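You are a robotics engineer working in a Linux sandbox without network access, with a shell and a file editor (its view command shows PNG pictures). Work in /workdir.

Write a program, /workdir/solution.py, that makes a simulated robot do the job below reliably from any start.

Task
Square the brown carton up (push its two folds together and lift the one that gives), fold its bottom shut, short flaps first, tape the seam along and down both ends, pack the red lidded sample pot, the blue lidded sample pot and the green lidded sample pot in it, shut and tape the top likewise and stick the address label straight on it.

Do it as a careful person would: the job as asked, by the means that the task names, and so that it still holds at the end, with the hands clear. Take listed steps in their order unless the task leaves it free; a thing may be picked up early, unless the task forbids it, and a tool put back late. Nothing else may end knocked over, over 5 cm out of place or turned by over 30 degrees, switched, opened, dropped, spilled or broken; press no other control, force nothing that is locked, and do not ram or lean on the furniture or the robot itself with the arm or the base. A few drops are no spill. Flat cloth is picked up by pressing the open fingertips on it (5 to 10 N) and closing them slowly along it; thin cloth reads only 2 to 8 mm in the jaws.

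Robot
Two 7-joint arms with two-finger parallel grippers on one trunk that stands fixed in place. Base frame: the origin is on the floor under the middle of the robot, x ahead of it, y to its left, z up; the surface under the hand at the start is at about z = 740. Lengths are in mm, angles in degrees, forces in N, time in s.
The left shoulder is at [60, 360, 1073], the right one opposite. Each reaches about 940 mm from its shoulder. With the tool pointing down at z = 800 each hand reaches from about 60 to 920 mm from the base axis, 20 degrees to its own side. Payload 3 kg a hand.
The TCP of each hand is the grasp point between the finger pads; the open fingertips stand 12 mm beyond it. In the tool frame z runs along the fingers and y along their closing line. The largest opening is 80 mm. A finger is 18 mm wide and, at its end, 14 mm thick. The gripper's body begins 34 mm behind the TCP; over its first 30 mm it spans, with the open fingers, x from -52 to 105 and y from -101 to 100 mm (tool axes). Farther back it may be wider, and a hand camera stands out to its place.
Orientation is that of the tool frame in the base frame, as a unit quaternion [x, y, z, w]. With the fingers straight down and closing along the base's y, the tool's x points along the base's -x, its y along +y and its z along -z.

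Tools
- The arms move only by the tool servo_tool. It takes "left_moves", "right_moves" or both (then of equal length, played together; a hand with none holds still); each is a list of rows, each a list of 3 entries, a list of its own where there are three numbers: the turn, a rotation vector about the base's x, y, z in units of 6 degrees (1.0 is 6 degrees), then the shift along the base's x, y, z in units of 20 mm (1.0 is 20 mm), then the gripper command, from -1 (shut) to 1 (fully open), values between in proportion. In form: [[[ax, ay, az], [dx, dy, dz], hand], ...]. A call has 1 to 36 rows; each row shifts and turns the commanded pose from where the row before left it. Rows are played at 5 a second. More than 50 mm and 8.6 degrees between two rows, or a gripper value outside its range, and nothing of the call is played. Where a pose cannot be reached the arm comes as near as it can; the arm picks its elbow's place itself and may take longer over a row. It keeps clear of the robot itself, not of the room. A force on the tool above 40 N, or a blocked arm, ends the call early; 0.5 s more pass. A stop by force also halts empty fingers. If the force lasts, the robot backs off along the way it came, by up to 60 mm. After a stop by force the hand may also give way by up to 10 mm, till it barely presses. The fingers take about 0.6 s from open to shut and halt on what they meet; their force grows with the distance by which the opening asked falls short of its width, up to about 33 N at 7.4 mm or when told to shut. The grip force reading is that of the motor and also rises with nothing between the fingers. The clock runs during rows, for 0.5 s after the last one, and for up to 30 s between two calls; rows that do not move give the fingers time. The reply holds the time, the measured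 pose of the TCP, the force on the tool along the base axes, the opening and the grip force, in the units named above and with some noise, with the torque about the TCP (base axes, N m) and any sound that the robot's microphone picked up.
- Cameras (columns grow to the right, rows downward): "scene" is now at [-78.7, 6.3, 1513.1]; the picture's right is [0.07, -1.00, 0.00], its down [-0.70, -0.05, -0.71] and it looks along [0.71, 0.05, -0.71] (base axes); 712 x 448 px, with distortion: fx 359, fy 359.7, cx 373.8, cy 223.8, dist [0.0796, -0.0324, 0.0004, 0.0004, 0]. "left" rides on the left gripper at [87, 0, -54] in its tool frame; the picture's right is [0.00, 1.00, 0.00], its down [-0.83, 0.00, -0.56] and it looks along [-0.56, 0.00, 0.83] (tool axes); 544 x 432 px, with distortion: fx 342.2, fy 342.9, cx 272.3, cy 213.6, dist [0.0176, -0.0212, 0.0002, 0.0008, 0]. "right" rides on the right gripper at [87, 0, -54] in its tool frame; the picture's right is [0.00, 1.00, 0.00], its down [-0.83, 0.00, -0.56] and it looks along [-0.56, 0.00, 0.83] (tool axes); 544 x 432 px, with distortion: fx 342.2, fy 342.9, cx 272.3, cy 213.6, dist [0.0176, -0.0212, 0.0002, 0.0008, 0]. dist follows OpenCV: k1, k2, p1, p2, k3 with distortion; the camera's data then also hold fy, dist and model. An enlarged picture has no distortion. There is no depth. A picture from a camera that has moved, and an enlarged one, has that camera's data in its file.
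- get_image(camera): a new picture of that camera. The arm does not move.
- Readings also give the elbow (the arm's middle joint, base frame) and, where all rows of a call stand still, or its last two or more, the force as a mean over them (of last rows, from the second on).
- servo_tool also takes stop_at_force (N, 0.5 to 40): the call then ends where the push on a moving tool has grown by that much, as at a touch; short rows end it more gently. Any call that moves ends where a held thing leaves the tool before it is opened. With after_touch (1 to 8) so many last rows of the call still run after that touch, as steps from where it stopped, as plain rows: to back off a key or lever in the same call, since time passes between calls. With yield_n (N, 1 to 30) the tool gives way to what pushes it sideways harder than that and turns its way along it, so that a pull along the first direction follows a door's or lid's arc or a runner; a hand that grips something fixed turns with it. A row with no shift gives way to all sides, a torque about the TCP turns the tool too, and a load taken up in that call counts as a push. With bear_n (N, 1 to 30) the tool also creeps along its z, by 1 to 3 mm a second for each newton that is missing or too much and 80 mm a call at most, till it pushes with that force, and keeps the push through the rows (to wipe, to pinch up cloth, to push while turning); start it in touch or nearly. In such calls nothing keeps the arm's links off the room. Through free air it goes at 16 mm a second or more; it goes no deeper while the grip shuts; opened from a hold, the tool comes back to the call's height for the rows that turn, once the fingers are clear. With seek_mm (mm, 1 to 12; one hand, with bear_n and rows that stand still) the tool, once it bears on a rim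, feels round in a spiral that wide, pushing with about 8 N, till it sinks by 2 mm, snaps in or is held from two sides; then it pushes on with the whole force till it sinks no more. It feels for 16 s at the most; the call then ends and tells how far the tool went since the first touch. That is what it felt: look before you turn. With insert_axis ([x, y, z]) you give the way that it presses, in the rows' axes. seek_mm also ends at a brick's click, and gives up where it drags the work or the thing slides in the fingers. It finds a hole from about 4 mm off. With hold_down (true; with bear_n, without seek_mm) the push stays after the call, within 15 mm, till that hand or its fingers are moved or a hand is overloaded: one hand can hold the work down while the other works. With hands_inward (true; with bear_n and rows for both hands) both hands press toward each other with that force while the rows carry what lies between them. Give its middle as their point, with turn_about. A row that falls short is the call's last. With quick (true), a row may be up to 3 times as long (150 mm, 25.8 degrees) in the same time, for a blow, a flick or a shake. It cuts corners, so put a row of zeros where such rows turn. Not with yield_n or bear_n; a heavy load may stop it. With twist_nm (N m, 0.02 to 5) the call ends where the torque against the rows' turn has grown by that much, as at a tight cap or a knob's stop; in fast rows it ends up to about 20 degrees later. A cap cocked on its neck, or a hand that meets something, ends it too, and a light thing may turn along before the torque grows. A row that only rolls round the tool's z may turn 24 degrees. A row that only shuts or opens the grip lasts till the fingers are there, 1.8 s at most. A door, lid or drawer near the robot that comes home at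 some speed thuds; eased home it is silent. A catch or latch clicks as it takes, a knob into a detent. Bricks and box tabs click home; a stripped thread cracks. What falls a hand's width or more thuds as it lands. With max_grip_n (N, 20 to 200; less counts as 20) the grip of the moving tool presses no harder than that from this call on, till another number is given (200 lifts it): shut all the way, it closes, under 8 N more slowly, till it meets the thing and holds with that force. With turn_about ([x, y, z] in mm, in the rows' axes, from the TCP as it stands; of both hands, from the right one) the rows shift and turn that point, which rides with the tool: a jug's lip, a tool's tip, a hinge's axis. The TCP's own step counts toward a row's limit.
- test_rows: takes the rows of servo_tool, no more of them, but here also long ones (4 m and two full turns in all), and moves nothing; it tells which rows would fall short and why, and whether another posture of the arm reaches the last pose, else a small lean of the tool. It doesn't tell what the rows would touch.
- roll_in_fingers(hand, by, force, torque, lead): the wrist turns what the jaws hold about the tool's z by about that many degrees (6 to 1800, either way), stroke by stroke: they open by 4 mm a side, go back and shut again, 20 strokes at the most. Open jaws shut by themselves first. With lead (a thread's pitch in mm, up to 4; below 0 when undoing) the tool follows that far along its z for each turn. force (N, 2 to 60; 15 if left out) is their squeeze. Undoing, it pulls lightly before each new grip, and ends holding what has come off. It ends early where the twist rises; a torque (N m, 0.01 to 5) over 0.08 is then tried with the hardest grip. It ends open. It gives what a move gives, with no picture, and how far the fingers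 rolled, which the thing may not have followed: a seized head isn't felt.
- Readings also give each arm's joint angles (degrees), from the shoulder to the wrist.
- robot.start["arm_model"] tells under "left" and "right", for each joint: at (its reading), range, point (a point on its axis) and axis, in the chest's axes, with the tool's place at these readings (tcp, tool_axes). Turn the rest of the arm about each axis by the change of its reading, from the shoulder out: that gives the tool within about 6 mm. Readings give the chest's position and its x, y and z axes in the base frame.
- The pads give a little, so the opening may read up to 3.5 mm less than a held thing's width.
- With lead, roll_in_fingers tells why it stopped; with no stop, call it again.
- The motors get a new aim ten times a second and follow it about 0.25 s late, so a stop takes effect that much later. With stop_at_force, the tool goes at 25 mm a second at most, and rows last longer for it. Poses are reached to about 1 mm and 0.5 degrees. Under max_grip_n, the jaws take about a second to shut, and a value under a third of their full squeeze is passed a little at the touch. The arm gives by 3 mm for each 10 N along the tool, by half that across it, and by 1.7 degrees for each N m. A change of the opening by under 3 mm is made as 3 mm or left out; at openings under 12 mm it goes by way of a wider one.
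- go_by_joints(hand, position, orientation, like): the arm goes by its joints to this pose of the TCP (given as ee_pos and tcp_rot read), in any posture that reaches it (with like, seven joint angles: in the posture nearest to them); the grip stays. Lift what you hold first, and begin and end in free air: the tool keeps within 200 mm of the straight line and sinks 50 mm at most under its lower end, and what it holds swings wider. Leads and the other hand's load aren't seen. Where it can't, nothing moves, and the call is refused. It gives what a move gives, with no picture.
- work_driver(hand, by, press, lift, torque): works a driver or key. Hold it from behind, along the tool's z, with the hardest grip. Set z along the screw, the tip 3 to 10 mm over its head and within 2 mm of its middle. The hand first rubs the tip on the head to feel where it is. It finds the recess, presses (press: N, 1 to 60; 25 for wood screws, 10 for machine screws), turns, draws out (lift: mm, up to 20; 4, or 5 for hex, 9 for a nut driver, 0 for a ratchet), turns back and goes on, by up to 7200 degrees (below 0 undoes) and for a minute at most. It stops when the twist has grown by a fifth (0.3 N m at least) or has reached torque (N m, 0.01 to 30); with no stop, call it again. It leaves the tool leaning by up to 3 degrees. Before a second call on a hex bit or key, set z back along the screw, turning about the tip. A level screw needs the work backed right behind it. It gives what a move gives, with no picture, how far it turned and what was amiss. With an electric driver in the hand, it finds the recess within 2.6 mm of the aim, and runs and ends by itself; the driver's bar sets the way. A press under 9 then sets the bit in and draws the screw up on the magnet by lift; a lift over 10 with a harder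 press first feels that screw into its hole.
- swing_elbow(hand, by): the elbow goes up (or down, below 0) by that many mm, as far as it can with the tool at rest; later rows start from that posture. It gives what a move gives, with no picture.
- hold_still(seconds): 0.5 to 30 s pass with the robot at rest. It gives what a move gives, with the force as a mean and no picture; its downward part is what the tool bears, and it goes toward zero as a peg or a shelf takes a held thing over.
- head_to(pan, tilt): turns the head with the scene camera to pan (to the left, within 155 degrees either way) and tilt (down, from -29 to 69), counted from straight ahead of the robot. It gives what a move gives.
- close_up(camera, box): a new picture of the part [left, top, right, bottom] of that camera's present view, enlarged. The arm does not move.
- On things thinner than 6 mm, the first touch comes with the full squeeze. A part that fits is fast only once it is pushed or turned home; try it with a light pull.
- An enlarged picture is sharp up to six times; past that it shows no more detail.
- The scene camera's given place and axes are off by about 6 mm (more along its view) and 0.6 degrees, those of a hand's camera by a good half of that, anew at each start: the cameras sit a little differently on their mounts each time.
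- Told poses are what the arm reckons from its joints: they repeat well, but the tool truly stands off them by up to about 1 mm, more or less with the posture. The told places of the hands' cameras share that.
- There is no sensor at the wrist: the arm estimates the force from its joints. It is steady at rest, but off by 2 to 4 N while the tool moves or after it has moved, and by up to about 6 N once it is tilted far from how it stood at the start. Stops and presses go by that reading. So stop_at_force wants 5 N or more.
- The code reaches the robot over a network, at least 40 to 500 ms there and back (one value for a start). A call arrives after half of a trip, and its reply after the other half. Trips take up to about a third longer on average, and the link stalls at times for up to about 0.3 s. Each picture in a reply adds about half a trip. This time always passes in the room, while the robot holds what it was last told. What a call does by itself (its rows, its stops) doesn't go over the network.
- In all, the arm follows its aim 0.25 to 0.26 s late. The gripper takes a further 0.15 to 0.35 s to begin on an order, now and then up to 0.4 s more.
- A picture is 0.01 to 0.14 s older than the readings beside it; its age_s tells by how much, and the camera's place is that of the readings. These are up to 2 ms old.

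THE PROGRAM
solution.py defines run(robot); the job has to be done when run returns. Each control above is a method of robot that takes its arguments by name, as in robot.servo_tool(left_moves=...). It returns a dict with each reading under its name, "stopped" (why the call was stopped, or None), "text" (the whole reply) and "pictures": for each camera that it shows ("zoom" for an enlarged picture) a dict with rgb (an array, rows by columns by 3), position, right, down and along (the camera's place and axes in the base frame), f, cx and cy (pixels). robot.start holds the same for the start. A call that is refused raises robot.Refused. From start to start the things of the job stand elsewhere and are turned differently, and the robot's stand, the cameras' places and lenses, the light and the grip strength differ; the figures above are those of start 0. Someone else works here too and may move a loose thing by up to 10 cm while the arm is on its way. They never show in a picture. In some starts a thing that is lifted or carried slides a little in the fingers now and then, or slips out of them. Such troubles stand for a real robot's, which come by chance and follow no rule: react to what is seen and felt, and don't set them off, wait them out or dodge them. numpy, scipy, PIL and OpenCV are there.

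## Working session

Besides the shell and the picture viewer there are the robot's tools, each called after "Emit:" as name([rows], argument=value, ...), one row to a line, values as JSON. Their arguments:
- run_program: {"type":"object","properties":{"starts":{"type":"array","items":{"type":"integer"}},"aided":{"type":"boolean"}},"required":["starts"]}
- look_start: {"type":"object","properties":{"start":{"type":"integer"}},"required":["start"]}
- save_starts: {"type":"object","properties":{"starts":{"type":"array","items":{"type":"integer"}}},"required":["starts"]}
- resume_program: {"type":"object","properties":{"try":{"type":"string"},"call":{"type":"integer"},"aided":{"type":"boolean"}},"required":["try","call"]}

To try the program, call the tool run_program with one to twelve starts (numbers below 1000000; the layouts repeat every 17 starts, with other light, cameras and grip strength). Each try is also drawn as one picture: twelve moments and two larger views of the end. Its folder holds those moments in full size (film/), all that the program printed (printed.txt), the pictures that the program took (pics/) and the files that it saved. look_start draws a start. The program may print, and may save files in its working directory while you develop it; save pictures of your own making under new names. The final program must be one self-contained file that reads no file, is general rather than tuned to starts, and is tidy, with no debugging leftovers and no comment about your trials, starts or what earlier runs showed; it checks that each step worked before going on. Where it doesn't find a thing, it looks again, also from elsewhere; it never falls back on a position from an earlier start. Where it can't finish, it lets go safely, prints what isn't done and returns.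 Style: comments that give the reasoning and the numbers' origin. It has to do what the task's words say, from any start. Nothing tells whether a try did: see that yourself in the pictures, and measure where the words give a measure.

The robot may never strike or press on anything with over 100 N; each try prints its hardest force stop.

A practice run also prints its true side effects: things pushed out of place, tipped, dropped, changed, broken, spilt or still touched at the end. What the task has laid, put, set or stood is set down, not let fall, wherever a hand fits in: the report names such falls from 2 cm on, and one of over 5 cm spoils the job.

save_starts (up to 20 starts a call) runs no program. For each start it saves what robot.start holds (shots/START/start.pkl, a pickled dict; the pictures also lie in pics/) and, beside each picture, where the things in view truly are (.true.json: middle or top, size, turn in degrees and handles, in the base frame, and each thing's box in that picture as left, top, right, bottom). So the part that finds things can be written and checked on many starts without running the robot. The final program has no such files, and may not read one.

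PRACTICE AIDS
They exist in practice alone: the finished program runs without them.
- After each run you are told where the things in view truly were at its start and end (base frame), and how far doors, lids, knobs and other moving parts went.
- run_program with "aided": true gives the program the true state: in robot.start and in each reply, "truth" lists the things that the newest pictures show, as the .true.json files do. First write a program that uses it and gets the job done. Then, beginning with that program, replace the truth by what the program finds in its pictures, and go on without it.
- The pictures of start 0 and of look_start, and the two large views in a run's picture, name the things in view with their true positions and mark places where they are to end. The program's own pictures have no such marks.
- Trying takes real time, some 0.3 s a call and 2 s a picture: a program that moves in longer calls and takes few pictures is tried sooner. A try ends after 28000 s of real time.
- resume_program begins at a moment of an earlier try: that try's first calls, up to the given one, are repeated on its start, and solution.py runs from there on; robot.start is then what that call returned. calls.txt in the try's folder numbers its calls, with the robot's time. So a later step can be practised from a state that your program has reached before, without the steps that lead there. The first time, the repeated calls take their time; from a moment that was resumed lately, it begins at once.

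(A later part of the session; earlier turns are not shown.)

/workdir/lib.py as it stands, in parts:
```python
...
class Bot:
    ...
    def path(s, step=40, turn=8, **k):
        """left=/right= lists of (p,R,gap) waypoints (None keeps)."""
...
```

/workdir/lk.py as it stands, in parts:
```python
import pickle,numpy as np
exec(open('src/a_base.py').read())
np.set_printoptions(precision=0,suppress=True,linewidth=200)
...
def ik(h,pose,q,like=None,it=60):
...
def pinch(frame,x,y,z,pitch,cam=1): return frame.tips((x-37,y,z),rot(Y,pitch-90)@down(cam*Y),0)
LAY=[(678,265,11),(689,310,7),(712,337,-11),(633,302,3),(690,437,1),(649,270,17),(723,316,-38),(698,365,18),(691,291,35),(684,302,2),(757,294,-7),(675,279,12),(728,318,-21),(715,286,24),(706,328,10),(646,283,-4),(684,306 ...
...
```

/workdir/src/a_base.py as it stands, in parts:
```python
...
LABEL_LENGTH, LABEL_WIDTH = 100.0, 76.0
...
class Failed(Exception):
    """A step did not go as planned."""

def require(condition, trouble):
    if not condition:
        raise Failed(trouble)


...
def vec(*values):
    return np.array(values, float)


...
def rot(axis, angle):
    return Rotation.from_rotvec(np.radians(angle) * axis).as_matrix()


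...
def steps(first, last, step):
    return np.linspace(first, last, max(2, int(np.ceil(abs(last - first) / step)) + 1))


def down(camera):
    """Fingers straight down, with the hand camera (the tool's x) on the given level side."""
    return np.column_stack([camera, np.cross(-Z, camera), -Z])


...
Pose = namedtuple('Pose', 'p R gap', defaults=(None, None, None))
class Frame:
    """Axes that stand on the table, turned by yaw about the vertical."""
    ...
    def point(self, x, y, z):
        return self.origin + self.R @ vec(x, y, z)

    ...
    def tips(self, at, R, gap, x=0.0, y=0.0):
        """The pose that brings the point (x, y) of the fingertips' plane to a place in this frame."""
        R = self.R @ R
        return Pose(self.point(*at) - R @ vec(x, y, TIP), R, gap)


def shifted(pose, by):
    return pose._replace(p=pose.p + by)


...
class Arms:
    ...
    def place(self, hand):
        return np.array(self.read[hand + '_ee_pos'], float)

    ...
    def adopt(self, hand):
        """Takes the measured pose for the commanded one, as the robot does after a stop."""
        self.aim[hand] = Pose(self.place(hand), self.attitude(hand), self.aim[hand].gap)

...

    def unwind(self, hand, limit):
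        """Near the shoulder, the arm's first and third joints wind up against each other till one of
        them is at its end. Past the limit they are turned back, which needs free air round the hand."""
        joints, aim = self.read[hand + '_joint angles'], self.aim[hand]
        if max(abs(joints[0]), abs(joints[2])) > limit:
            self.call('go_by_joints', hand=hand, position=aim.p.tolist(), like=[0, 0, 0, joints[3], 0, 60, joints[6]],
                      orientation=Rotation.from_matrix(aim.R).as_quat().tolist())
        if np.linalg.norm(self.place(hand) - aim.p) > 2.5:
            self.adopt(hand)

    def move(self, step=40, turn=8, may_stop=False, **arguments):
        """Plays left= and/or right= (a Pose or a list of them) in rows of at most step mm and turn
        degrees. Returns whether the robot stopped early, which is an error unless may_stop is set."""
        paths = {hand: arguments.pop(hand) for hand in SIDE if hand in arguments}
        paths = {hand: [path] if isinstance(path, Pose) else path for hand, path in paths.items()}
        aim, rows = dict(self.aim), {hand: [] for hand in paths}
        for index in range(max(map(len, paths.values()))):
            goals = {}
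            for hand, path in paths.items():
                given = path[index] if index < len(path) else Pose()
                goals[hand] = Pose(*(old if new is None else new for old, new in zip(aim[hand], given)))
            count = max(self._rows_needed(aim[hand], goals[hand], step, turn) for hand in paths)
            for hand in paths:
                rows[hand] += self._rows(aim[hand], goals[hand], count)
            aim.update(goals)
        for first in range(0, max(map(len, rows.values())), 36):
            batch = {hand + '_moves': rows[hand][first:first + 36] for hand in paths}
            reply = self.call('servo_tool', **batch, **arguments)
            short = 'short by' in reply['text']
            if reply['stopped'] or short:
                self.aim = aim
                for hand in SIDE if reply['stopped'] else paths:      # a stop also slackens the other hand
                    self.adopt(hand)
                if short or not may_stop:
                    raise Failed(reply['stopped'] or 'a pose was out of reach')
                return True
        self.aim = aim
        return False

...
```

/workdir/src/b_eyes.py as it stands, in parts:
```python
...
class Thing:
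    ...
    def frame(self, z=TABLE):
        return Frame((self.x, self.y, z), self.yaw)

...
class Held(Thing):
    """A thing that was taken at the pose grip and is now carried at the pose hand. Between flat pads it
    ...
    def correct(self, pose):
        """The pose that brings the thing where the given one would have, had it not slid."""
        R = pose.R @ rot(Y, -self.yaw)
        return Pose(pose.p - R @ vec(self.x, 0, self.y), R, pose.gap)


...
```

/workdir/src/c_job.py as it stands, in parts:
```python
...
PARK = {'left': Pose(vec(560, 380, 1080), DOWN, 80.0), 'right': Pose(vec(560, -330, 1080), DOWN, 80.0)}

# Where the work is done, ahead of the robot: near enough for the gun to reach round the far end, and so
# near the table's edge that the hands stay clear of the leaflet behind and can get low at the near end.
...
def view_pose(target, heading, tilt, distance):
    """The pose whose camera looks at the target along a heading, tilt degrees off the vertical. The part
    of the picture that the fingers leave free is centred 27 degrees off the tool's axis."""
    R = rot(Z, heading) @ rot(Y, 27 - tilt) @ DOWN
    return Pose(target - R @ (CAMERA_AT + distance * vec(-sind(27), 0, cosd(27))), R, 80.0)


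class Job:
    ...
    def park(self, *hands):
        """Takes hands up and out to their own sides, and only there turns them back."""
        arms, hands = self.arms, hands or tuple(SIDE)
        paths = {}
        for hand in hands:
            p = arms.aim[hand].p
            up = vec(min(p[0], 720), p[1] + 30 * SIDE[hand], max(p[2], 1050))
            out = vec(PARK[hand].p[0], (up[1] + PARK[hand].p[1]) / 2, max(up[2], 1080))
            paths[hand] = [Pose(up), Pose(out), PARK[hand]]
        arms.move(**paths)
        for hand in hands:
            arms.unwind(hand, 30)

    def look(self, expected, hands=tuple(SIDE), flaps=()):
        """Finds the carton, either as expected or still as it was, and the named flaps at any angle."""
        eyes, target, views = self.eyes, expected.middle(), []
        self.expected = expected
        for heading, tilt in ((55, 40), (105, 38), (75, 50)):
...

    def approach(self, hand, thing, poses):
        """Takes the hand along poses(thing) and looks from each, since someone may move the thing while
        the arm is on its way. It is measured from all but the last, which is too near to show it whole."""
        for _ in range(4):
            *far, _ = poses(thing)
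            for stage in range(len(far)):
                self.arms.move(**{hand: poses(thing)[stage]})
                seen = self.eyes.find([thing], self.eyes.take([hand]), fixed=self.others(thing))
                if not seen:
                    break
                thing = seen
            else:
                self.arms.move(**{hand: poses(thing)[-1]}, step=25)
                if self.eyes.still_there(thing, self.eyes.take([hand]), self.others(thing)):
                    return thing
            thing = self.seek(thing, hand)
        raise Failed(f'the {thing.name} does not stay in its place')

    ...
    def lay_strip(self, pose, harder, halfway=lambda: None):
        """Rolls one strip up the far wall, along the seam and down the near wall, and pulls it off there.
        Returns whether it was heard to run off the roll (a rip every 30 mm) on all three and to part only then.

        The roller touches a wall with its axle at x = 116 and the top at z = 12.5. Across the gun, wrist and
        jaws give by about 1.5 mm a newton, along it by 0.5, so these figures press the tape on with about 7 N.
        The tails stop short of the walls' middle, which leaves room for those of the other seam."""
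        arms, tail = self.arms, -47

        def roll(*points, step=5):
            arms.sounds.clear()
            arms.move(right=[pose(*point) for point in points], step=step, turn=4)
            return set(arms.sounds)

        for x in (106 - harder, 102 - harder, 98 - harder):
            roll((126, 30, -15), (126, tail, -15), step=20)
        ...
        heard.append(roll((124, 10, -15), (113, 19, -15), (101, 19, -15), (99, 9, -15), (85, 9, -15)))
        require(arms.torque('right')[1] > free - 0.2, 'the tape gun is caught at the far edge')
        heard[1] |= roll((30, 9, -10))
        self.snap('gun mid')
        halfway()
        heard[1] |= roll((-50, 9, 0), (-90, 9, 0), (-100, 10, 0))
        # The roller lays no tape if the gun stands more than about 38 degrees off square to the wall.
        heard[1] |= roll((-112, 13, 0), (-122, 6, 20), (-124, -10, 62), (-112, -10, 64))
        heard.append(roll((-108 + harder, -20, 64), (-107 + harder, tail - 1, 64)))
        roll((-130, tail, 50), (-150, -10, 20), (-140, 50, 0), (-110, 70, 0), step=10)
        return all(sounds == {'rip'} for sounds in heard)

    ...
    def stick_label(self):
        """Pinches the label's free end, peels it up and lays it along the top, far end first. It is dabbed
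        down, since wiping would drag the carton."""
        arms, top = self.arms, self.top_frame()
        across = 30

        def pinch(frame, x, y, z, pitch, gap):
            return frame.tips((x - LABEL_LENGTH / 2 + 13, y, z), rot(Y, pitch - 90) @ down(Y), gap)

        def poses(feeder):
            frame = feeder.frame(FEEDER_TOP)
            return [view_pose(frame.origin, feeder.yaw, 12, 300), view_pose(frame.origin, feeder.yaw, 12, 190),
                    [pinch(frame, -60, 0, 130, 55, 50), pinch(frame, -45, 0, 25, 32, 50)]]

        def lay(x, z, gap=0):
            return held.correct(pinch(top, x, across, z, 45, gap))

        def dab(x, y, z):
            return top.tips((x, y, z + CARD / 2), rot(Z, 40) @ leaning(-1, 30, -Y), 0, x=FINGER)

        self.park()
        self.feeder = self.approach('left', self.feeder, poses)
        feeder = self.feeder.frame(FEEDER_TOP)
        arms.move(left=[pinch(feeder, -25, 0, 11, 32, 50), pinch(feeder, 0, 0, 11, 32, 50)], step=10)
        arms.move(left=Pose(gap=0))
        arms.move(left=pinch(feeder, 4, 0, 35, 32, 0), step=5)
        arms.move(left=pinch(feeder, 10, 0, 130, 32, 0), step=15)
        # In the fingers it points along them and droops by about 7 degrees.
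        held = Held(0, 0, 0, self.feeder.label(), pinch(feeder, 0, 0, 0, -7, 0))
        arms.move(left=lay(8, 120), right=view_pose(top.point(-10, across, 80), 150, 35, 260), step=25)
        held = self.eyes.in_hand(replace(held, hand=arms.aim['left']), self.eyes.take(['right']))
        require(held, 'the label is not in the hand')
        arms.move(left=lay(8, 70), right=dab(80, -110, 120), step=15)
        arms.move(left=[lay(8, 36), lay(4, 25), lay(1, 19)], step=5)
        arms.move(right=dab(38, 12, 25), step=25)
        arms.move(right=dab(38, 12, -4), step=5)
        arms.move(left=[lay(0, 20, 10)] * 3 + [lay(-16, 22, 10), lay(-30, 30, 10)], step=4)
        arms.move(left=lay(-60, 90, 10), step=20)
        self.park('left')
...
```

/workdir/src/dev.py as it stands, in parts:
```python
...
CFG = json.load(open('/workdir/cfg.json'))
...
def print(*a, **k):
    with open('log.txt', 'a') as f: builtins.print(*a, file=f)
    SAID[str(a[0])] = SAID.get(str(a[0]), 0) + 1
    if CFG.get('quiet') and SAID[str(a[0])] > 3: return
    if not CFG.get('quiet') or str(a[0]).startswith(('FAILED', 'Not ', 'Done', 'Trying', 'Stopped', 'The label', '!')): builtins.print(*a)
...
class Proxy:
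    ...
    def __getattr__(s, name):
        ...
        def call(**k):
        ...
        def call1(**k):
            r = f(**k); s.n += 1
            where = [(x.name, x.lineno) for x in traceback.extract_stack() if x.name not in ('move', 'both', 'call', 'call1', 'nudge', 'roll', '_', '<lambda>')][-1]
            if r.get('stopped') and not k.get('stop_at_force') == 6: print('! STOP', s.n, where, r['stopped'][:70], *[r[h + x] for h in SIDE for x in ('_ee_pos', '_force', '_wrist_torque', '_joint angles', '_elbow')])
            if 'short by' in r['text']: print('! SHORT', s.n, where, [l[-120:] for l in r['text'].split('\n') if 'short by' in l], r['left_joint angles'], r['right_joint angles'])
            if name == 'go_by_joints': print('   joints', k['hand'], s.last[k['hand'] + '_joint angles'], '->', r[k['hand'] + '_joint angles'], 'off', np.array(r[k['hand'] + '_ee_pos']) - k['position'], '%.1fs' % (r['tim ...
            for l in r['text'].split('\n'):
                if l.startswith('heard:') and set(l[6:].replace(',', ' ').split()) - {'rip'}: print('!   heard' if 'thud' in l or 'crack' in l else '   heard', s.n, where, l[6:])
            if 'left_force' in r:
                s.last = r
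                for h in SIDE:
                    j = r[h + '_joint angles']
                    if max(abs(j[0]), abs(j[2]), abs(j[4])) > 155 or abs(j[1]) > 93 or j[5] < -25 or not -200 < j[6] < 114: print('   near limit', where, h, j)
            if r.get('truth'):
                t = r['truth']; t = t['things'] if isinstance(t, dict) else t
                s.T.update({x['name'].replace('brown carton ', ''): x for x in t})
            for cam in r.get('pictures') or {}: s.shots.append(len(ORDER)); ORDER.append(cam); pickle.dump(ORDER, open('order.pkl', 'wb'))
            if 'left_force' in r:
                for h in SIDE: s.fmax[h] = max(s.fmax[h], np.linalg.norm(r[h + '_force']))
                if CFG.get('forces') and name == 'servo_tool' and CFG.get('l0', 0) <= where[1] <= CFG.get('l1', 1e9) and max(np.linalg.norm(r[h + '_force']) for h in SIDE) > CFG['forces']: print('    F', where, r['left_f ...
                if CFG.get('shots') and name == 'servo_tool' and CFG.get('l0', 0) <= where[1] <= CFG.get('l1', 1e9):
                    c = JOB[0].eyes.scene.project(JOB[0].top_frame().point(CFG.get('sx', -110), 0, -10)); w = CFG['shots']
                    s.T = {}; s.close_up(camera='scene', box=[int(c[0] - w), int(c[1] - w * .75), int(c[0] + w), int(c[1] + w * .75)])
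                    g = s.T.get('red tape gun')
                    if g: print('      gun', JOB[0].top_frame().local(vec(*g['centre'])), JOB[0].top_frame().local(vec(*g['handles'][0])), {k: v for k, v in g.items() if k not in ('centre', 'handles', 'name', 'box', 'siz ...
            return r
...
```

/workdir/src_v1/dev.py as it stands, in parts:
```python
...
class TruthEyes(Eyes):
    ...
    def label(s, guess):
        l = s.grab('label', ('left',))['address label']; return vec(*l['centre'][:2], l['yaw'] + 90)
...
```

```bash
cd /workdir && cat > lk2.py <<'P'
from lk import *
extra=[(620,260,-10),(620,340,0),(640,450,15),(760,450,-30),(630,280,-35),(640,330,38)]
for like in (vec(-65,49,64,130,-140,50,20),vec(-75,70,70,130,-140,50,10)):
  for pitch in (32,38,42,46):
    Q=[]
    for l in LAY+extra:
        f=Frame((l[0],l[1],823),l[2]); q=like.copy(); path=[]
        for pose in (pinch(f,-45,0,60,pitch),pinch(f,-45,0,25,pitch),pinch(f,0,0,11,pitch),pinch(f,10,0,130,pitch)):
            for k in range(4):
                t=q.copy(); t[:3]=like[:3]; q,e,el=ik('left',pose,q,t,15)
            path.append(q)
        Q.append(path)
    Q=np.array(Q)
    print(like[:3],pitch,'j5',Q[:,:3,4].min(1),'\n    j4max %.0f j6 %.0f..%.0f j7 %.0f..%.0f lift j5 %.0f j6 %.0f'%(Q[...,3].max(),Q[:,:3,5].min(),Q[...,5].max(),Q[...,6].min(),Q[...,6].max(),Q[:,3,4].min(),Q[:,3,5].min()))
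P
python3 lk2.py
```

```text
[-65.  49.  64.] 32 j5 [-148. -155. -177. -160. -176. -144. -170. -149. -131. -159. -163. -149. -183. -139. -153. -165. -173. -170. -169. -162. -162. -198. -130.] 
    j4max 154 j6 -19..88 j7 -8..48 lift j5 -186 j6 -24
[-65.  49.  64.] 38 j5 [-141. -146. -163. -151. -165. -137. -167. -141. -125. -150. -151. -141. -165. -132. -144. -156. -162. -161. -160. -155. -174. -179. -124.] 
    j4max 152 j6 -22..80 j7 -1..44 lift j5 -180 j6 -27
[-65.  49.  64.] 42 j5 [-135. -140. -153. -145. -156. -132. -173. -136. -121. -143. -142. -136. -151. -128. -138. -149. -153. -154. -153. -149. -186. -168. -121.] 
    j4max 151 j6 -24..76 j7 -25..42 lift j5 -192 j6 -31
[-65.  49.  64.] 46 j5 [-130. -133. -141. -139. -146. -127. -186. -129. -117. -136. -133. -130. -134. -123. -132. -142. -143. -146. -146. -142. -198. -159. -117.] 
    j4max 149 j6 -26..72 j7 -45..53 lift j5 -203 j6 -36
[-75.  70.  70.] 32 j5 [-155. -158. -165. -162. -167. -153. -165. -155. -143. -160. -159. -156. -163. -149. -157. -164. -166. -167. -167. -163. -178. -170. -142.] 
    j4max 156 j6 -19..103 j7 -16..36 lift j5 -184 j6 -23
[-75.  70.  70.] 38 j5 [-147. -149. -152. -153. -154. -145. -169. -147. -136. -151. -148. -147. -145. -141. -148. -154. -154. -157. -157. -153. -192. -155. -136.] 
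    j4max 155 j6 -22..97 j7 -37..47 lift j5 -203 j6 -28
[-75.  70.  70.] 42 j5 [-141. -143. -143. -147. -146. -140. -180. -141. -132. -144. -140. -142. -135. -136. -142. -147. -145. -149. -149. -146. -204. -145. -131.] 
    j4max 154 j6 -24..94 j7 -48..58 lift j5 -215 j6 -33
[-75.  70.  70.] 46 j5 [-136. -137. -134. -140. -137. -135. -195. -135. -127. -138. -133. -136. -125. -131. -136. -140. -137. -142. -142. -140. -219. -138. -127.] 
    j4max 153 j6 -27..90 j7 -64..68 lift j5 -225 j6 -39
```

```bash
cd /workdir && python3 - <<'P'
def sub(f,*pairs):
    s=open(f).read()
    for a,b in pairs:
        assert s.count(a)==1,(a,s.count(a)); s=s.replace(a,b)
    open(f,'w').write(s)
sub('src/a_base.py',
('''def require(condition''','''class OutOfReach(Failed):
    """A joint came to its end on the way."""


def require(condition'''),
('''    def unwind(self, hand, limit):
        """Near the shoulder, the arm's first and third joints wind up against each other till one of
        them is at its end. Past the limit they are turned back, which needs free air round the hand."""
        joints, aim = self.read[hand + '_joint angles'], self.aim[hand]
        if max(abs(joints[0]), abs(joints[2])) > limit:
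            self.call('go_by_joints', hand=hand, position=aim.p.tolist(), like=[0, 0, 0, joints[3], 0, 60, joints[6]],
                      orientation=Rotation.from_matrix(aim.R).as_quat().tolist())
        if np.linalg.norm(self.place(hand) - aim.p) > 2.5:
            self.adopt(hand)
''','''    def go_by_joints(self, hand, pose, like):
        """Takes the hand through free air to a pose, in the posture nearest to the given joint angles."""
        reply = self.call('go_by_joints', hand=hand, position=pose.p.tolist(), like=list(like),
                          orientation=Rotation.from_matrix(pose.R).as_quat().tolist())
        self.aim[hand] = pose._replace(gap=self.aim[hand].gap)
        if np.linalg.norm(self.place(hand) - pose.p) > 2.5:
            self.adopt(hand)
        require(not reply['stopped'], reply['stopped'])

    def unwind(self, hand, limit):
        """Near the shoulder, the arm's first and third joints wind up against each other till one of
        them is at its end. Past the limit they are turned back, which needs free air round the hand."""
        joints = self.read[hand + '_joint angles']
        if max(abs(joints[0]), abs(joints[2])) > limit:
            self.go_by_joints(hand, self.aim[hand], [0, 0, 0, joints[3], 0, 60, joints[6]])
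'''),
('''                if short or not may_stop:
                    raise Failed(reply['stopped'] or 'a pose was out of reach')
                return True
''','''                if not reply['stopped']:
                    raise OutOfReach('a pose was out of reach')
                require(may_stop, reply['stopped'])
                return True
'''))
sub('src/c_job.py',
('''# Where the work is done''','''# Postures (joint angles): at rest with the elbow up, and the left arm with its elbow out to the side.
AT_REST = (0, -8, 0, 127, 0, 62, 0)
ELBOW_OUT = (-70, 65, 68, 130, -115, 35, -10)

# Where the work is done'''),
('''        arms.move(**paths)
        for hand in hands:
            arms.unwind(hand, 30)
''','''        try:
            arms.move(**paths)
        except OutOfReach:      # the hands are up by now, but a wrist has wound itself up
            for hand in hands:
                arms.go_by_joints(hand, PARK[hand], AT_REST)
        for hand in hands:
            arms.unwind(hand, 30)
'''),
('''    def approach(self, hand, thing, poses):
        """Takes the hand along poses(thing) and looks from each, since someone may move the thing while
        the arm is on its way. It is measured from all but the last, which is too near to show it whole."""
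''','''    def approach(self, hand, thing, poses, posture=None):
        """Takes the hand along poses(thing) and looks from each, since someone may move the thing while
        the arm is on its way. It is measured from all but the last, which is too near to show it whole.
        If a posture is given, the arm takes it up in the free air over the last pose."""
'''),
('''                self.arms.move(**{hand: poses(thing)[-1]}, step=25)
''','''                last = poses(thing)[-1]
                if posture:
                    self.arms.go_by_joints(hand, shifted(last, 140 * Z), posture)
                self.arms.move(**{hand: last}, step=25)
'''),
("arms, tail = self.arms, -47","arms, tail = self.arms, -42"),
("The tails stop short of the walls' middle, which leaves room for those of the other seam.","The roller turns about 8 mm short of the walls' middle, where the tails of the other seam begin."),
("(-107 + harder, tail - 1, 64)","(-107 + harder, tail, 64)"),
('''        across = 30

        def pinch(frame, x, y, z, pitch, gap):
            return frame.tips((x - LABEL_LENGTH / 2 + 13, y, z), rot(Y, pitch - 90) @ down(Y), gap)
''','''        across = 30

        # The fingers dip by 42 degrees: any flatter, and the wrist cannot bend up far enough for them.
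        def pinch(frame, x, y, z, gap, dip=42):
            return frame.tips((x - LABEL_LENGTH / 2 + 15, y, z), rot(Y, dip - 90) @ down(Y), gap)
'''),
('''                    [pinch(frame, -60, 0, 130, 55, 50), pinch(frame, -45, 0, 25, 32, 50)]]''','''                    pinch(frame, -45, 0, 25, 50)]'''),
("return held.correct(pinch(top, x, across, z, 45, gap))","return held.correct(pinch(top, x, across, z, gap, 45))"),
("self.approach('left', self.feeder, poses)","self.approach('left', self.feeder, poses, ELBOW_OUT)"),
('''        arms.move(left=[pinch(feeder, -25, 0, 11, 32, 50), pinch(feeder, 0, 0, 11, 32, 50)], step=10)
        arms.move(left=Pose(gap=0))
        arms.move(left=pinch(feeder, 4, 0, 35, 32, 0), step=5)
        arms.move(left=pinch(feeder, 10, 0, 130, 32, 0), step=15)
        # In the fingers it points along them and droops by about 7 degrees.
        held = Held(0, 0, 0, self.feeder.label(), pinch(feeder, 0, 0, 0, -7, 0))
        arms.move(left=lay(8, 120), right=view_pose(top.point(-10, across, 80), 150, 35, 260), step=25)
''','''        arms.move(left=[pinch(feeder, -25, 0, 10, 50), pinch(feeder, 0, 0, 10, 50)], step=10)
        arms.move(left=Pose(gap=0))
        arms.move(left=pinch(feeder, 4, 0, 35, 0), step=5)
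        arms.move(left=pinch(feeder, 10, 0, 170, 0), step=15)
        # In the fingers it points along them and droops by about 7 degrees.
        held = Held(0, 0, 0, self.feeder.label(), pinch(feeder, 0, 0, 0, 0, -7))
        arms.go_by_joints('left', lay(8, 150), ELBOW_OUT)
        arms.move(left=lay(8, 120), right=view_pose(top.point(-10, across, 80), 150, 35, 260), step=25)
'''))
P
./mk forces=-1 joints l0=$(./mk >/dev/null; ./ln "def approach") l1=2000 tries=1 stop=12 >/dev/null; cat cfg.json; python3 - <<'P'
s=open('/workdir/src/dev.py').read()
if 'jl' not in s:
    s=s.replace("                    if max(abs(j[0]), abs(j[2]), abs(j[4])) > 155","                    if CFG.get('jl') and h == 'left' and name in ('servo_tool', 'go_by_joints') and j != getattr(s, 'jl', 0) and ('left_moves' in k or 'like' in k): s.__dict__['jl'] = j; print('   J', where[1], np.round(j).astype(int).tolist())\n                    if max(abs(j[0]), abs(j[2]), abs(j[4])) > 155").replace("j != getattr(s, 'jl', 0)","j != s.__dict__.get('jl')")
    open('/workdir/src/dev.py','w').write(s)
P
./mk jl=1 tries=1 from 83:15 11
```

```text
{"forces": -1.0, "joints": 1, "l0": 878.0, "l1": 2000.0, "tries": 1.0, "stop": 12.0}resume 083_start15 call 315
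```

Emit:
resume_program(try="083_start15", call=315, aided=true)

```text
start 15: the program ran to its end; ended at 778 s after 45 calls; force stops 0; side effects: none; picture: runs/088_start15/film.png
truly, at the start (base frame, mm): brown carton middle [735.0, 50.0, 742.0], turned -86.0 degrees; red lidded sample pot middle [574.0, -250.0, 770.0], turned -85.0 degrees; brown carton inside top [686.0, 46.0, 813.0], turned -86.0 degrees; blue lidded sample pot middle [654.0, -243.0, 770.0], turned -85.0 degrees; green lidded sample pot middle [733.0, -236.0, 770.0], turned -85.0 degrees; address label middle [646.0, 283.0, 823.0], turned -94.0 degrees; red tape gun middle [703.0, -364.0, 777.0], turned 5.0 degrees; brown carton right bottom flap middle [660.0, -126.0, 744.0], turned to -0.0 degrees (shut 90.0, open 0.0); sample board middle [706.0, -324.0, 744.0], turned -85.0 degrees; brown carton back bottom flap middle [654.0, -96.0, 751.0], turned to 0.0 degrees (shut 90.0, open 0.0); brown carton right wall middle [748.0, -120.0, 744.0], turned to 2.0 degrees (shut 90.0, open 0.0); label feeder middle [679.0, 281.0, 785.0], turned -94.0 degrees; brown carton back wall middle [745.0, -90.0, 751.0], turned to 178.0 degrees (shut 90.0, open 0.0); label board middle [663.0, 282.0, 744.0], turned -94.0 degrees; brown carton back top flap middle [837.0, -83.0, 751.0], turned to 0.0 degrees (shut 90.0, open 0.0); brown carton left bottom flap middle [646.0, 73.0, 748.0], turned to 0.0 degrees (shut 90.0, open 0.0)
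truly, at the end (base frame, mm): brown carton middle [654.0, -102.0, 797.0], turned 179.0 degrees; address label middle [651.0, -2.0, 855.0], turned -92.0 degrees; label feeder middle [685.0, 280.0, 785.0], turned -94.0 degrees; red tape gun middle [701.0, -359.0, 777.0], turned 5.0 degrees; brown carton front top flap middle [655.0, -66.0, 853.0], turned to 90.2 degrees (shut 90.0, open 0.0); sample board middle [706.0, -324.0, 744.0], turned -85.0 degrees; label board middle [669.0, 281.0, 744.0], turned -94.0 degrees; brown carton right top flap middle [587.0, -27.0, 849.0], turned to 90.0 degrees (shut 90.0, open 0.0); brown carton left top flap middle [719.0, -33.0, 849.0], turned to 90.0 degrees (shut 90.0, open 0.0); brown carton right wall middle [551.0, -27.0, 797.0], turned to 87.3 degrees (shut 90.0, open 0.0); brown carton back top flap middle [651.0, 6.0, 853.0], turned to 90.3 degrees (shut 90.0, open 0.0)
truly, parts that move: brown carton right bottom flap turns from 90 (shut) to 0 (open) degrees: -0 at the start, -0 to 172 on the way, 89.7 at the end; brown carton back bottom flap turns from 90 (shut) to 0 (open) degrees: 0 at the start, 0 to 90.4 on the way, 90 at the end; brown carton right wall turns from 90 (shut) to 0 (open) degrees: 2 at the start, 2 to 135 on the way, 87.3 at the end; brown carton back wall turns from 90 (shut) to 0 (open) degrees: 178 at the start, 45 to 178 on the way, 92.7 at the end; brown carton back top flap turns from 90 (shut) to 0 (open) degrees: 0 at the start, -124.3 to 90.4 on the way, 90.3 at the end; brown carton left bottom flap turns from 90 (shut) to 0 (open) degrees: 0 at the start, 0 to 172 on the way, 89.7 at the end; brown carton left wall turns from 90 (shut) to 0 (open) degrees: 2 at the start, 2 to 135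 on the way, 87.3 at the end; brown carton front bottom flap turns from 90 (shut) to 0 (open) degrees: 0 at the start, -0.1 to 90.4 on the way, 90 at the end
11 stick the label on [call 315 t680]
   J 834 [13, -9, -15, 127, -3, 61, 0]
   J 885 [16, 19, -10, 95, 4, 81, 1]
   find approach label feeder [646. 282.2 -3.6] err [-0. -0.8 0.4] q 0.75 best 1.11
   J 885 [15, 30, -9, 95, 6, 70, 0]
   find approach label feeder [646.7 282.7 -3.6] err [ 0.7 -0.3 0.4] q 0.69 best 0.98
   joints left [14.9, 29.6, -9.2, 95.3, 5.5, 70.5, 0.0] -> [-93.3, 75.2, 96.9, 152.1, -122.9, 57.8, -17.5] off [-0.3  0.6  0. ] 5.3s 
   J 167 [-93, 75, 97, 152, -123, 58, -18]
   J 894 [-86, 78, 75, 149, -148, 55, -8]
   still label feeder [646.5 282.7 -3.2] err [ 0.5 -0.3 0.8] q 0.52 d 0.4
   J 1521 [-80, 81, 73, 140, -148, 54, -9]
   J 1522 [-80, 81, 73, 140, -148, 54, -9]
   J 1523 [-80, 80, 76, 141, -144, 54, -11]
   J 1524 [-85, 75, 95, 142, -122, 57, -19]
   joints left [-85.0, 74.9, 94.6, 142.3, -122.5, 56.9, -19.4] -> [-36.3, 45.8, 86.4, 124.4, -103.1, 64.0, 11.2] off [0.3 0.5 0.2] 2.1s 
   J 167 [-36, 46, 86, 124, -103, 64, 11]
   J 1528 [-34, 47, 82, 125, -106, 63, 14]
   in hand held [ 1.7 9.8 -0.4] q 0.63
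   J 1531 [-30, 49, 77, 125, -111, 63, 18]
   J 1532 [-26, 52, 71, 125, -117, 64, 23]
   J 1535 [-28, 50, 74, 130, -115, 65, 25]
   J 1536 [-35, 44, 86, 134, -106, 66, 22]
   J 834 [-89, 59, 108, 122, -54, 87, 38]
   joints left [-88.9, 58.6, 108.0, 122.3, -54.5, 86.7, 37.8] -> [31.9, -9.9, -32.7, 126.7, -6.3, 61.8, 2.6] off [ 0.2 -0.3  0.3] 4.8s 
   J 167 [32, -10, -33, 127, -6, 62, 3]
   J 846 [51, -14, -22, 130, 1, 52, -26]
   look stick_label bottom [605.6 -32.2 0. 93. 90. 90. 90. 90. ] err [ 0.1 -0.7 -0.3 0.4 0. 0. -0.3 -0.2] q 0.42
   find stick_label label [603. -4.9 -0.2] err [ 0. -0.9 -0.2] q 0.76 best 1.03
The label lies 0 degrees off the line of the carton.
   fmax 9 12 
12 push the carton back from the edge [call 349 t751]
   J 834 [30, -10, -31, 127, -6, 62, 2]
   joints left [29.6, -9.9, -30.7, 126.8, -5.7, 61.7, 2.2] -> [-0.1, -8.5, -2.1, 126.9, -0.4, 61.4, -2.0] off [ 0.1 -0.1  0.7] 1.8s 
   J 167 [0, -8, -2, 127, 0, 61, -2]
   J 834 [0, -8, -2, 127, 0, 61, -2]
   J 846 [16, -4, 9, 120, 9, 53, -34]
   look push_back bottom [653. -30.6 -1.6 93. 90. 90. 90. 90. ] err [ 0.2 -0.8 -0.2 0.4 0. 0. -0.3 -0.2] q 0.45
   J 834 [-2, -8, -1, 127, 0, 62, -2]
   joints right [-28.2, -9.6, 30.5, 126.5, 5.4, 61.9, -0.4] -> [1.1, -8.3, 2.3, 126.8, 0.3, 61.5, 3.2] off [0.3 0.  0.3] 1.7s 
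   J 167 [-1, -8, -1, 127, 0, 62, -2]
   fmax 2 4 
Done.
```

```bash
cd /workdir && sed -n 1,77p src/b_eyes.py; sed -n 102,166p src/b_eyes.py
```

```text
# ------------------------------------------------------------------------------------------ shapes
# The sizes of the things are those that fit their pictures; only their places change from job to job.

# A box or, if round, a cylinder about its third axis. The axes are half extents, as columns.
Solid = namedtuple('Solid', 'centre axes colour round', defaults=(None, False))


def block(frame, centre, size, colour=None, round=False):
    return Solid(frame.point(*centre), frame.R * vec(*size) / 2, colour, round)


def rod(start, end, radius):
    along = (end - start) / 2
    across = unit(np.cross(along, vec(1, 1, 0.1)))
    return Solid(start + along, np.column_stack([across * radius, np.cross(unit(along), across) * radius, along]),
                 round=True)


@dataclass
class Thing:
    """Something that stands on the table. Its freedoms are the fields that pictures have to tell, and it
    counts as seen if it reaches the least fitness in one of them (see fitness(): about 1 at best)."""
    x: float
    y: float
    yaw: float = 0.0

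    freedoms = ('x', 'y', 'yaw')
    least = 0.7

    def frame(self, z=TABLE):
        return Frame((self.x, self.y, z), self.yaw)

    def apart(self, other):
        """How far it lies from the other, counting a degree as a millimetre."""
        return np.linalg.norm([self.x - other.x, self.y - other.y, self.yaw - other.yaw])


class Board(Thing):
    """The blue board under the pots and the tape gun."""

    name = 'board'

    def solids(self):
        return [block(self.frame(), (0, 0, 4), (320, 230, 8), 'blue')]

    def bears(self, thing):
        x, y, _ = self.frame().local(thing.frame().origin)
        return abs(x) < 160 and abs(y) < 115


@dataclass
class Label(Thing):
    """The address label, heading from its bar code to its first line."""
    z: float = FEEDER_TOP

    name = 'label'

    def solids(self):
        return [block(self.frame(self.z), (0, 0, 0), (LABEL_LENGTH, LABEL_WIDTH, 0.2), 'white')]


class Feeder(Thing):
    """The label's feeder on its board, placed by the label that juts out of it."""

    name = 'label feeder'

    def label(self):
        return Label(self.x, self.y, self.yaw)

    def solids(self):
        frame = self.frame(BOARD_TOP)
        return self.label().solids() + [block(frame, (37, 0, 37), (108, 117, 74)),
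                                        block(frame, (16.5, 0, -4), (179, 150, 8), 'blue')]


@dataclass
        return self.colour + ' pot'

    def solids(self):
        frame = self.frame(self.foot + POT_HEIGHT)
        return [block(frame, (0, 0, -5.5), (47.2, 47.2, 11.5), self.colour, round=True),
                block(frame, (0, 0, -27), (41.2, 41.2, 32), round=True)]


FLAPS = ('far', 'near', 'left', 'right')
FLAT, SHUT = 2.0, 90.0


@dataclass
class Carton(Thing):
    """Placed by the middle of the face that it rests on and the heading of its length (on end: of its axis)."""
    rests_on: str = 'side'   # 'side' (a long wall), 'flaps' (bottom up), 'end' (a short wall) or 'bottom'
    shear: float = 90.0      # angle between its long and short walls
    far: float = 0.0         # the four upper flaps, named for yaw 0: 0 stands straight, below 0 leans out
    near: float = 0.0
    left: float = 0.0
    right: float = 0.0

    name = 'carton'
    least = 0.5         # many of its edges are brown on brown

    def middle(self):
        if self.rests_on == 'side':
            return self.frame().point(WIDTH * cosd(self.shear) / 2, 0, WIDTH * sind(self.shear) / 2)
        return self.frame(CREASE_Z.get(self.rests_on, TABLE + 160) - 20).origin

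    @property
    def freedoms(self):
        shear = ('shear',) if self.shear != FLAT else ()
        flaps = FLAPS if self.rests_on in CREASE_Z else ()
        return ('x', 'y', 'yaw') + shear + tuple(name for name in flaps if getattr(self, name) != SHUT)

    def solids(self):
        """Three panels for each wall in turn (right, far, left, near): the wall, its upper and its lower flap."""
        across = WIDTH * vec(cosd(self.shear), sind(self.shear), 0)
        corners = np.array([-X * LENGTH / 2, X * LENGTH / 2, X * LENGTH / 2 + across, -X * LENGTH / 2 + across])
        if self.rests_on == 'side':
            axes, height = np.column_stack([X, Z, -Y]), CARD
        elif self.rests_on == 'end':
            corners, axes, height = corners - across / 2, rot(Y, 90), LENGTH / 2 + CARD
        else:
            corners, axes, height = corners - across / 2, np.eye(3), CREASE_Z[self.rests_on] - LONG_CREASE - TABLE
        lower = SHUT if self.rests_on == 'bottom' else 0
        panels = []
        for index, upper in enumerate((self.right, self.far, self.left, self.near)):
            along = (corners[(index + 1) % 4] - corners[index]) / 2
            out = np.cross(unit(along), Z)
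            middle = corners[index] + along + out * CARD / 2
            crease, spare = ((LONG_CREASE, 1), (SHORT_CREASE, -1))[index % 2]
            panels.append((middle, along, out, Z * crease))
            for end, angle in ((1, upper), (-1, lower)):
                reach = (end * Z * cosd(angle) - out * sind(angle)) * (FLAP + 1) / 2
                panels.append((middle + end * crease * Z + reach, along + unit(along) * spare,
                               unit(np.cross(reach, along)), reach))
        frame = self.frame(TABLE + height)
        R = frame.R @ axes
        return [Solid(frame.origin + R @ middle, R @ np.column_stack([along, normal * CARD / 2, up]), 'brown')
                for middle, along, normal, up in panels]


@dataclass
```

```bash
cd /workdir && cat > sub.py <<'P'
def sub(f,*pairs):
    f='/workdir/src/'+{'a':'a_base.py','b':'b_eyes.py','c':'c_job.py','d':'dev.py'}[f]
    s=open(f).read()
    for a,b in pairs:
        assert s.count(a)==1,(a,s.count(a)); s=s.replace(a,b)
    open(f,'w').write(s)
P
python3 - <<'P'
from sub import sub
sub('c',
('''        # The fingers dip by 42 degrees: any flatter, and the wrist cannot bend up far enough for them.
        def pinch(frame, x, y, z, gap, dip=42):
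            return frame.tips((x - LABEL_LENGTH / 2 + 15, y, z), rot(Y, dip - 90) @ down(Y), gap)
''','''        def pinch(frame, x, y, z, gap, dip=42):
            """Places the tip of the lower finger. With less dip, the wrist cannot bend up far enough."""
            return frame.tips((x - LABEL_LENGTH / 2 + 14, y, z), rot(Y, dip - 90) @ down(Y), gap, y=-gap / 2)
'''),
("pinch(frame, -45, 0, 25, 50)]","pinch(frame, -60, 0, 6, 50)]"),
('''        arms.move(left=[pinch(feeder, -25, 0, 10, 50), pinch(feeder, 0, 0, 10, 50)], step=10)
        arms.move(left=Pose(gap=0))
''','''        arms.move(left=[pinch(feeder, -30, 0, -15, 34), pinch(feeder, -3, 0, -15, 34)], step=10)
        # The lower finger rises straight up as the jaws shut; on its own slant it would shove the feeder.
        arms.move(left=[pinch(feeder, -3 * part, 0, 6 - 21 * part, 34 * part) for part in steps(1, 0, 0.125)[1:]])
        arms.move(left=Pose(gap=0))
'''),
("[lay(0, 20, 10)] * 3 + [lay(-16, 22, 10), lay(-30, 30, 10)]","[lay(-3, 16, 10)] * 3 + [lay(-19, 18, 10), lay(-33, 26, 10)]"),
)
P
./mk quiet tries=1 stop=12 from 83:15 11
```

```text
resume 083_start15 call 315
```

Emit:
resume_program(try="083_start15", call=315, aided=true)

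```text
start 15: the program ran to its end; ended at 757 s after 35 calls; force stops 0; side effects: none; picture: runs/089_start15/film.png
truly, at the start (base frame, mm): brown carton middle [735.0, 50.0, 742.0], turned -86.0 degrees; red lidded sample pot middle [574.0, -250.0, 770.0], turned -85.0 degrees; brown carton inside top [686.0, 46.0, 813.0], turned -86.0 degrees; blue lidded sample pot middle [654.0, -243.0, 770.0], turned -85.0 degrees; green lidded sample pot middle [733.0, -236.0, 770.0], turned -85.0 degrees; address label middle [646.0, 283.0, 823.0], turned -94.0 degrees; red tape gun middle [703.0, -364.0, 777.0], turned 5.0 degrees; brown carton right bottom flap middle [660.0, -126.0, 744.0], turned to -0.0 degrees (shut 90.0, open 0.0); sample board middle [706.0, -324.0, 744.0], turned -85.0 degrees; brown carton back bottom flap middle [654.0, -96.0, 751.0], turned to 0.0 degrees (shut 90.0, open 0.0); brown carton right wall middle [748.0, -120.0, 744.0], turned to 2.0 degrees (shut 90.0, open 0.0); label feeder middle [679.0, 281.0, 785.0], turned -94.0 degrees; brown carton back wall middle [745.0, -90.0, 751.0], turned to 178.0 degrees (shut 90.0, open 0.0); label board middle [663.0, 282.0, 744.0], turned -94.0 degrees; brown carton back top flap middle [837.0, -83.0, 751.0], turned to 0.0 degrees (shut 90.0, open 0.0); brown carton left bottom flap middle [646.0, 73.0, 748.0], turned to 0.0 degrees (shut 90.0, open 0.0)
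truly, at the end (base frame, mm): brown carton middle [611.0, -103.0, 797.0], turned -180.0 degrees; address label middle [602.0, -2.0, 855.0], turned -90.0 degrees; brown carton back top flap middle [604.0, 5.0, 853.0], turned to 90.3 degrees (shut 90.0, open 0.0); brown carton front top flap middle [610.0, -67.0, 853.0], turned to 90.2 degrees (shut 90.0, open 0.0); brown carton right top flap middle [541.0, -30.0, 849.0], turned to 89.9 degrees (shut 90.0, open 0.0); brown carton back wall middle [604.0, 41.0, 797.0], turned to 92.7 degrees (shut 90.0, open 0.0); brown carton left top flap middle [673.0, -32.0, 849.0], turned to 89.9 degrees (shut 90.0, open 0.0); brown carton right wall middle [505.0, -31.0, 797.0], turned to 87.3 degrees (shut 90.0, open 0.0); brown carton back bottom flap middle [604.0, 5.0, 742.0], turned to 90.0 degrees (shut 90.0, open 0.0); brown carton left wall middle [709.0, -31.0, 797.0], turned to 87.3 degrees (shut 90.0, open 0.0); label feeder middle [679.0, 281.0, 785.0], turned -94.0 degrees; label board middle [663.0, 282.0, 744.0], turned -94.0 degrees; red tape gun middle [701.0, -359.0, 777.0], turned 5.0 degrees; sample board middle [706.0, -324.0, 744.0], turned -85.0 degrees
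truly, parts that move: brown carton right bottom flap turns from 90 (shut) to 0 (open) degrees: -0 at the start, -0 to -0 on the way, -0 at the end; brown carton back bottom flap turns from 90 (shut) to 0 (open) degrees: 0 at the start, 0 to 90 on the way, 90 at the end; brown carton right wall turns from 90 (shut) to 0 (open) degrees: 2 at the start, 2 to 87.3 on the way, 87.3 at the end; brown carton back wall turns from 90 (shut) to 0 (open) degrees: 178 at the start, 92.7 to 178 on the way, 92.7 at the end; brown carton back top flap turns from 90 (shut) to 0 (open) degrees: 0 at the start, 0 to 90.3 on the way, 90.3 at the end; brown carton left bottom flap turns from 90 (shut) to 0 (open) degrees: 0 at the start, 0 to 0 on the way, 0 at the end; brown carton front top flap turns from 90 (shut) to 0 (open) degrees: 90.2 at the start, 90.2 to 90.2 on the way, 90.2 at the end; brown carton right top flap turns from 90 (shut) to 0 (open) degrees: 90 at the start, 89.9 to 90 on the way, 89.9 at the end
The label lies 0 degrees off the line of the carton.
```

```bash
cd /workdir && ./lg 089_start15 11 14; ./mk jl=1 quiet tries=1 from 83:6 11
```

```text
11 stick the label on [call 315 t680]
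 find approach label feeder [646. 282.2 -3.6] err [-0. -0.8 0.4] q 0.75 best 1.10
 find approach label feeder [646.7 282.7 -3.6] err [ 0.7 -0.3 0.4] q 0.67 best 1.00
 joints left [14.9, 29.7, -9.2, 95.3, 5.5, 70.5, 0.0] -> [-94.3, 64.3, 97.3, 150.9, -121.2, 49.0, -11.6] off [-0.5 0.6 0.1] 4.7s 
 still label feeder [646.4 282.9 -3.2] err [ 0.4 -0.1 0.8] q 0.55 d 0.5
 joints left [-85.6, 63.8, 93.4, 141.1, -119.7, 48.1, -13.9] -> [-36.4, 45.8, 86.6, 124.5, -102.9, 64.0, 11.0] off [-0.2 -0. 0.6] 2.1s 
 in hand held [ 1.5 -0.3 0. ] q 0.61
 joints left [-89.5, 57.3, 107.9, 122.4, -53.2, 85.9, 36.7] -> [30.7, -9.9, -31.7, 126.7, -5.7, 62.1, 2.3] off [-0.6 0.2 0.7] 5.4s 
 look stick_label bottom [606.8 -31.8 0. 92.8 90. 90. 90. 90. ] err [-0.4 -0.8 0. 0.1 0.1 0.1 -0.3 -0.2] q 0.42
 find stick_label label [602.5 -3.3 -0.1] err [ 0.5 -1.3 -0.1] q 0.78 best 1.02
The label lies 0 degrees off the line of the carton.
 fmax 16 10 
resume 083_start6 call 323
```

```bash
cd /workdir && ./mk forces=7 tries=1 stop=12 from 83:6 11
```

```text
resume 083_start6 call 323
```

Emit:
resume_program(try="083_start6", call=323, aided=true)

```text
start 6: the program ran to its end; ended at 779 s after 35 calls; force stops 0; side effects: none; picture: runs/090_start6/film.png
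truly, at the start (base frame, mm): brown carton middle [690.0, 52.0, 742.0], turned -93.0 degrees; red lidded sample pot middle [574.0, -245.0, 770.0], turned -87.0 degrees; brown carton inside top [641.0, 54.0, 813.0], turned -93.0 degrees; blue lidded sample pot middle [654.0, -240.0, 770.0], turned -87.0 degrees; green lidded sample pot middle [734.0, -236.0, 770.0], turned -87.0 degrees; address label middle [723.0, 316.0, 823.0], turned -128.0 degrees; brown carton left bottom flap middle [605.0, 86.0, 748.0], turned to 0.0 degrees (shut 90.0, open 0.0); brown carton front bottom flap middle [599.0, 56.0, 742.0], turned to 0.0 degrees (shut 90.0, open 0.0); brown carton left wall middle [692.0, 82.0, 748.0], turned to 2.0 degrees (shut 90.0, open 0.0); label feeder middle [749.0, 296.0, 785.0], turned -128.0 degrees; red tape gun middle [699.0, -362.0, 777.0], turned 3.0 degrees; brown carton back bottom flap middle [593.0, -83.0, 751.0], turned to 0.0 degrees (shut 90.0, open 0.0); brown carton right bottom flap middle [595.0, -114.0, 744.0], turned to -0.0 degrees (shut 90.0, open 0.0); sample board middle [704.0, -322.0, 744.0], turned -87.0 degrees; brown carton right wall middle [682.0, -118.0, 744.0], turned to 2.0 degrees (shut 90.0, open 0.0); label board middle [737.0, 306.0, 744.0], turned -128.0 degrees
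truly, at the end (base frame, mm): brown carton middle [606.0, -96.0, 797.0], turned 179.0 degrees; address label middle [604.0, 4.0, 855.0], turned -91.0 degrees; brown carton back top flap middle [602.0, 12.0, 853.0], turned to 90.2 degrees (shut 90.0, open 0.0); brown carton front top flap middle [607.0, -60.0, 853.0], turned to 90.2 degrees (shut 90.0, open 0.0); brown carton right top flap middle [538.0, -21.0, 849.0], turned to 89.9 degrees (shut 90.0, open 0.0); brown carton back wall middle [602.0, 48.0, 797.0], turned to 92.8 degrees (shut 90.0, open 0.0); brown carton left top flap middle [670.0, -27.0, 849.0], turned to 89.9 degrees (shut 90.0, open 0.0); brown carton right wall middle [502.0, -22.0, 797.0], turned to 87.2 degrees (shut 90.0, open 0.0); brown carton right bottom flap middle [538.0, -21.0, 745.0], turned to 89.7 degrees (shut 90.0, open 0.0); brown carton left wall middle [706.0, -26.0, 797.0], turned to 87.2 degrees (shut 90.0, open 0.0); brown carton back bottom flap middle [602.0, 12.0, 742.0], turned to 90.0 degrees (shut 90.0, open 0.0); red tape gun middle [697.0, -365.0, 777.0], turned 3.0 degrees; label feeder middle [750.0, 296.0, 785.0], turned -128.0 degrees; sample board middle [705.0, -323.0, 744.0], turned -87.0 degrees
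truly, parts that move: brown carton left bottom flap turns from 90 (shut) to 0 (open) degrees: 0 at the start, 0 to 172 on the way, 89.7 at the end; brown carton front bottom flap turns from 90 (shut) to 0 (open) degrees: 0 at the start, -0.1 to 90.4 on the way, 90 at the end; brown carton left wall turns from 90 (shut) to 0 (open) degrees: 2 at the start, 2 to 135 on the way, 87.2 at the end; brown carton back bottom flap turns from 90 (shut) to 0 (open) degrees: 0 at the start, 0 to 90.4 on the way, 90 at the end; brown carton right bottom flap turns from 90 (shut) to 0 (open) degrees: -0 at the start, -0 to 172 on the way, 89.7 at the end; brown carton right wall turns from 90 (shut) to 0 (open) degrees: 2 at the start, 2 to 135 on the way, 87.2 at the end; brown carton back wall turns from 90 (shut) to 0 (open) degrees: 178 at the start, 45 to 178 on the way, 92.8 at the end; brown carton right top flap turns from 90 (shut) to 0 (open) degrees: -0 at the start, -110.9 to 136.2 on the way, 89.9 at the end
11 stick the label on [call 323 t702]
   find approach label feeder [723.2 316.9 -38. ] err [ 0.2 0.9 -0. ] q 0.77 best 1.09
   find approach label feeder [723.5 317. -38. ] err [ 0.5 1. -0. ] q 0.69 best 0.95
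   joints left [14.0, 41.9, -9.7, 75.6, -1.4, 75.7, -31.5] -> [-91.4, 85.6, 88.1, 129.9, -88.7, 37.5, -89.1] off [0.5 0.7 0.3] 4.9s 
   still label feeder [723.2 318. -37.9] err [0.2 2. 0.1] q 0.52 d 1.0
    F ('stick_label', 1523) [4.5, -1.0, 8.7] [2.0, 0.7, 1.2] 79.8 [ 560. -331. 1080.] [] [-0.01, 0.24, 0.0]
    F ('stick_label', 1524) [3.6, -0.6, 9.6] [1.9, 0.7, 1.1] 79.8 [ 560. -331. 1080.] [] [-0.02, 0.24, 0.02]
   joints left [-80.8, 72.7, 83.1, 122.6, -80.7, 27.0, -87.7] -> [-38.8, 45.5, 87.1, 125.8, -103.6, 61.9, 9.8] off [ 0.5 -0.1 -0.2] 3.2s 
   in hand held [-0.3 -2.5 -0.2] q 0.81
    F ('stick_label', 1536) [1.8, 1.3, 1.1] [-1.4, -2.0, 10.0] 0.0 [645. -13. 870.] [] [0.01, 0.21, 0.27]
    F ('stick_label', 1537) [1.7, 1.0, -0.5] [-0.7, -1.5, 9.4] 0.0 [646. -12. 870.] [] [0.01, 0.21, 0.28]
    F ('stick_label', 1538) [0.9, 1.1, -0.1] [-0.3, -2.1, 9.4] 0.0 [646. -12. 870.] [] [-0.02, 0.24, 0.29]
    F ('park', 834) [0.4, 0.5, -0.5] [-0.2, -1.8, 8.9] 0.0 [646. -12. 870.] [] [-0.04, 0.23, 0.23]
   joints left [-89.6, 57.2, 107.8, 122.4, -53.3, 85.6, 36.7] -> [31.4, -9.8, -32.3, 126.7, -5.9, 61.8, 2.2] off [ 0.6 -0.2  0. ] 5.0s 
   look stick_label bottom [603.6 -24.3 -1.2 93. 90. 90. 90. 90. ] err [-0.4 -0.3 -0.1 0.3 0.1 0.1 -0.2 -0.2] q 0.43
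   find stick_label label [603.3 4.3 -1.4] err [-0.7 0.3 -0.4] q 0.78 best 1.03
The label lies 0 degrees off the line of the carton.
   fmax 10 10
```

```bash
cd /workdir && python3 - <<'P'
from sub import sub
sub('c',
('''        arms.move(left=[pinch(feeder, -3 * part, 0, 6 - 21 * part, 34 * part) for part in steps(1, 0, 0.125)[1:]])
''','''        arms.move(left=[pinch(feeder, 4 - 7 * part, 0, 11 - 26 * part, 34 * part) for part in steps(1, 0, 0.125)[1:]])
'''),
("pinch(feeder, 4, 0, 35, 0)","pinch(feeder, 6, 0, 35, 0)"),
("        # The lower finger rises straight up as","        # The lower finger rises almost straight up as"))
P
./mk forces=6 l0=1515 l1=1535 tries=1 stop=12 from 83:15 11
```

```text
resume 083_start15 call 315
```

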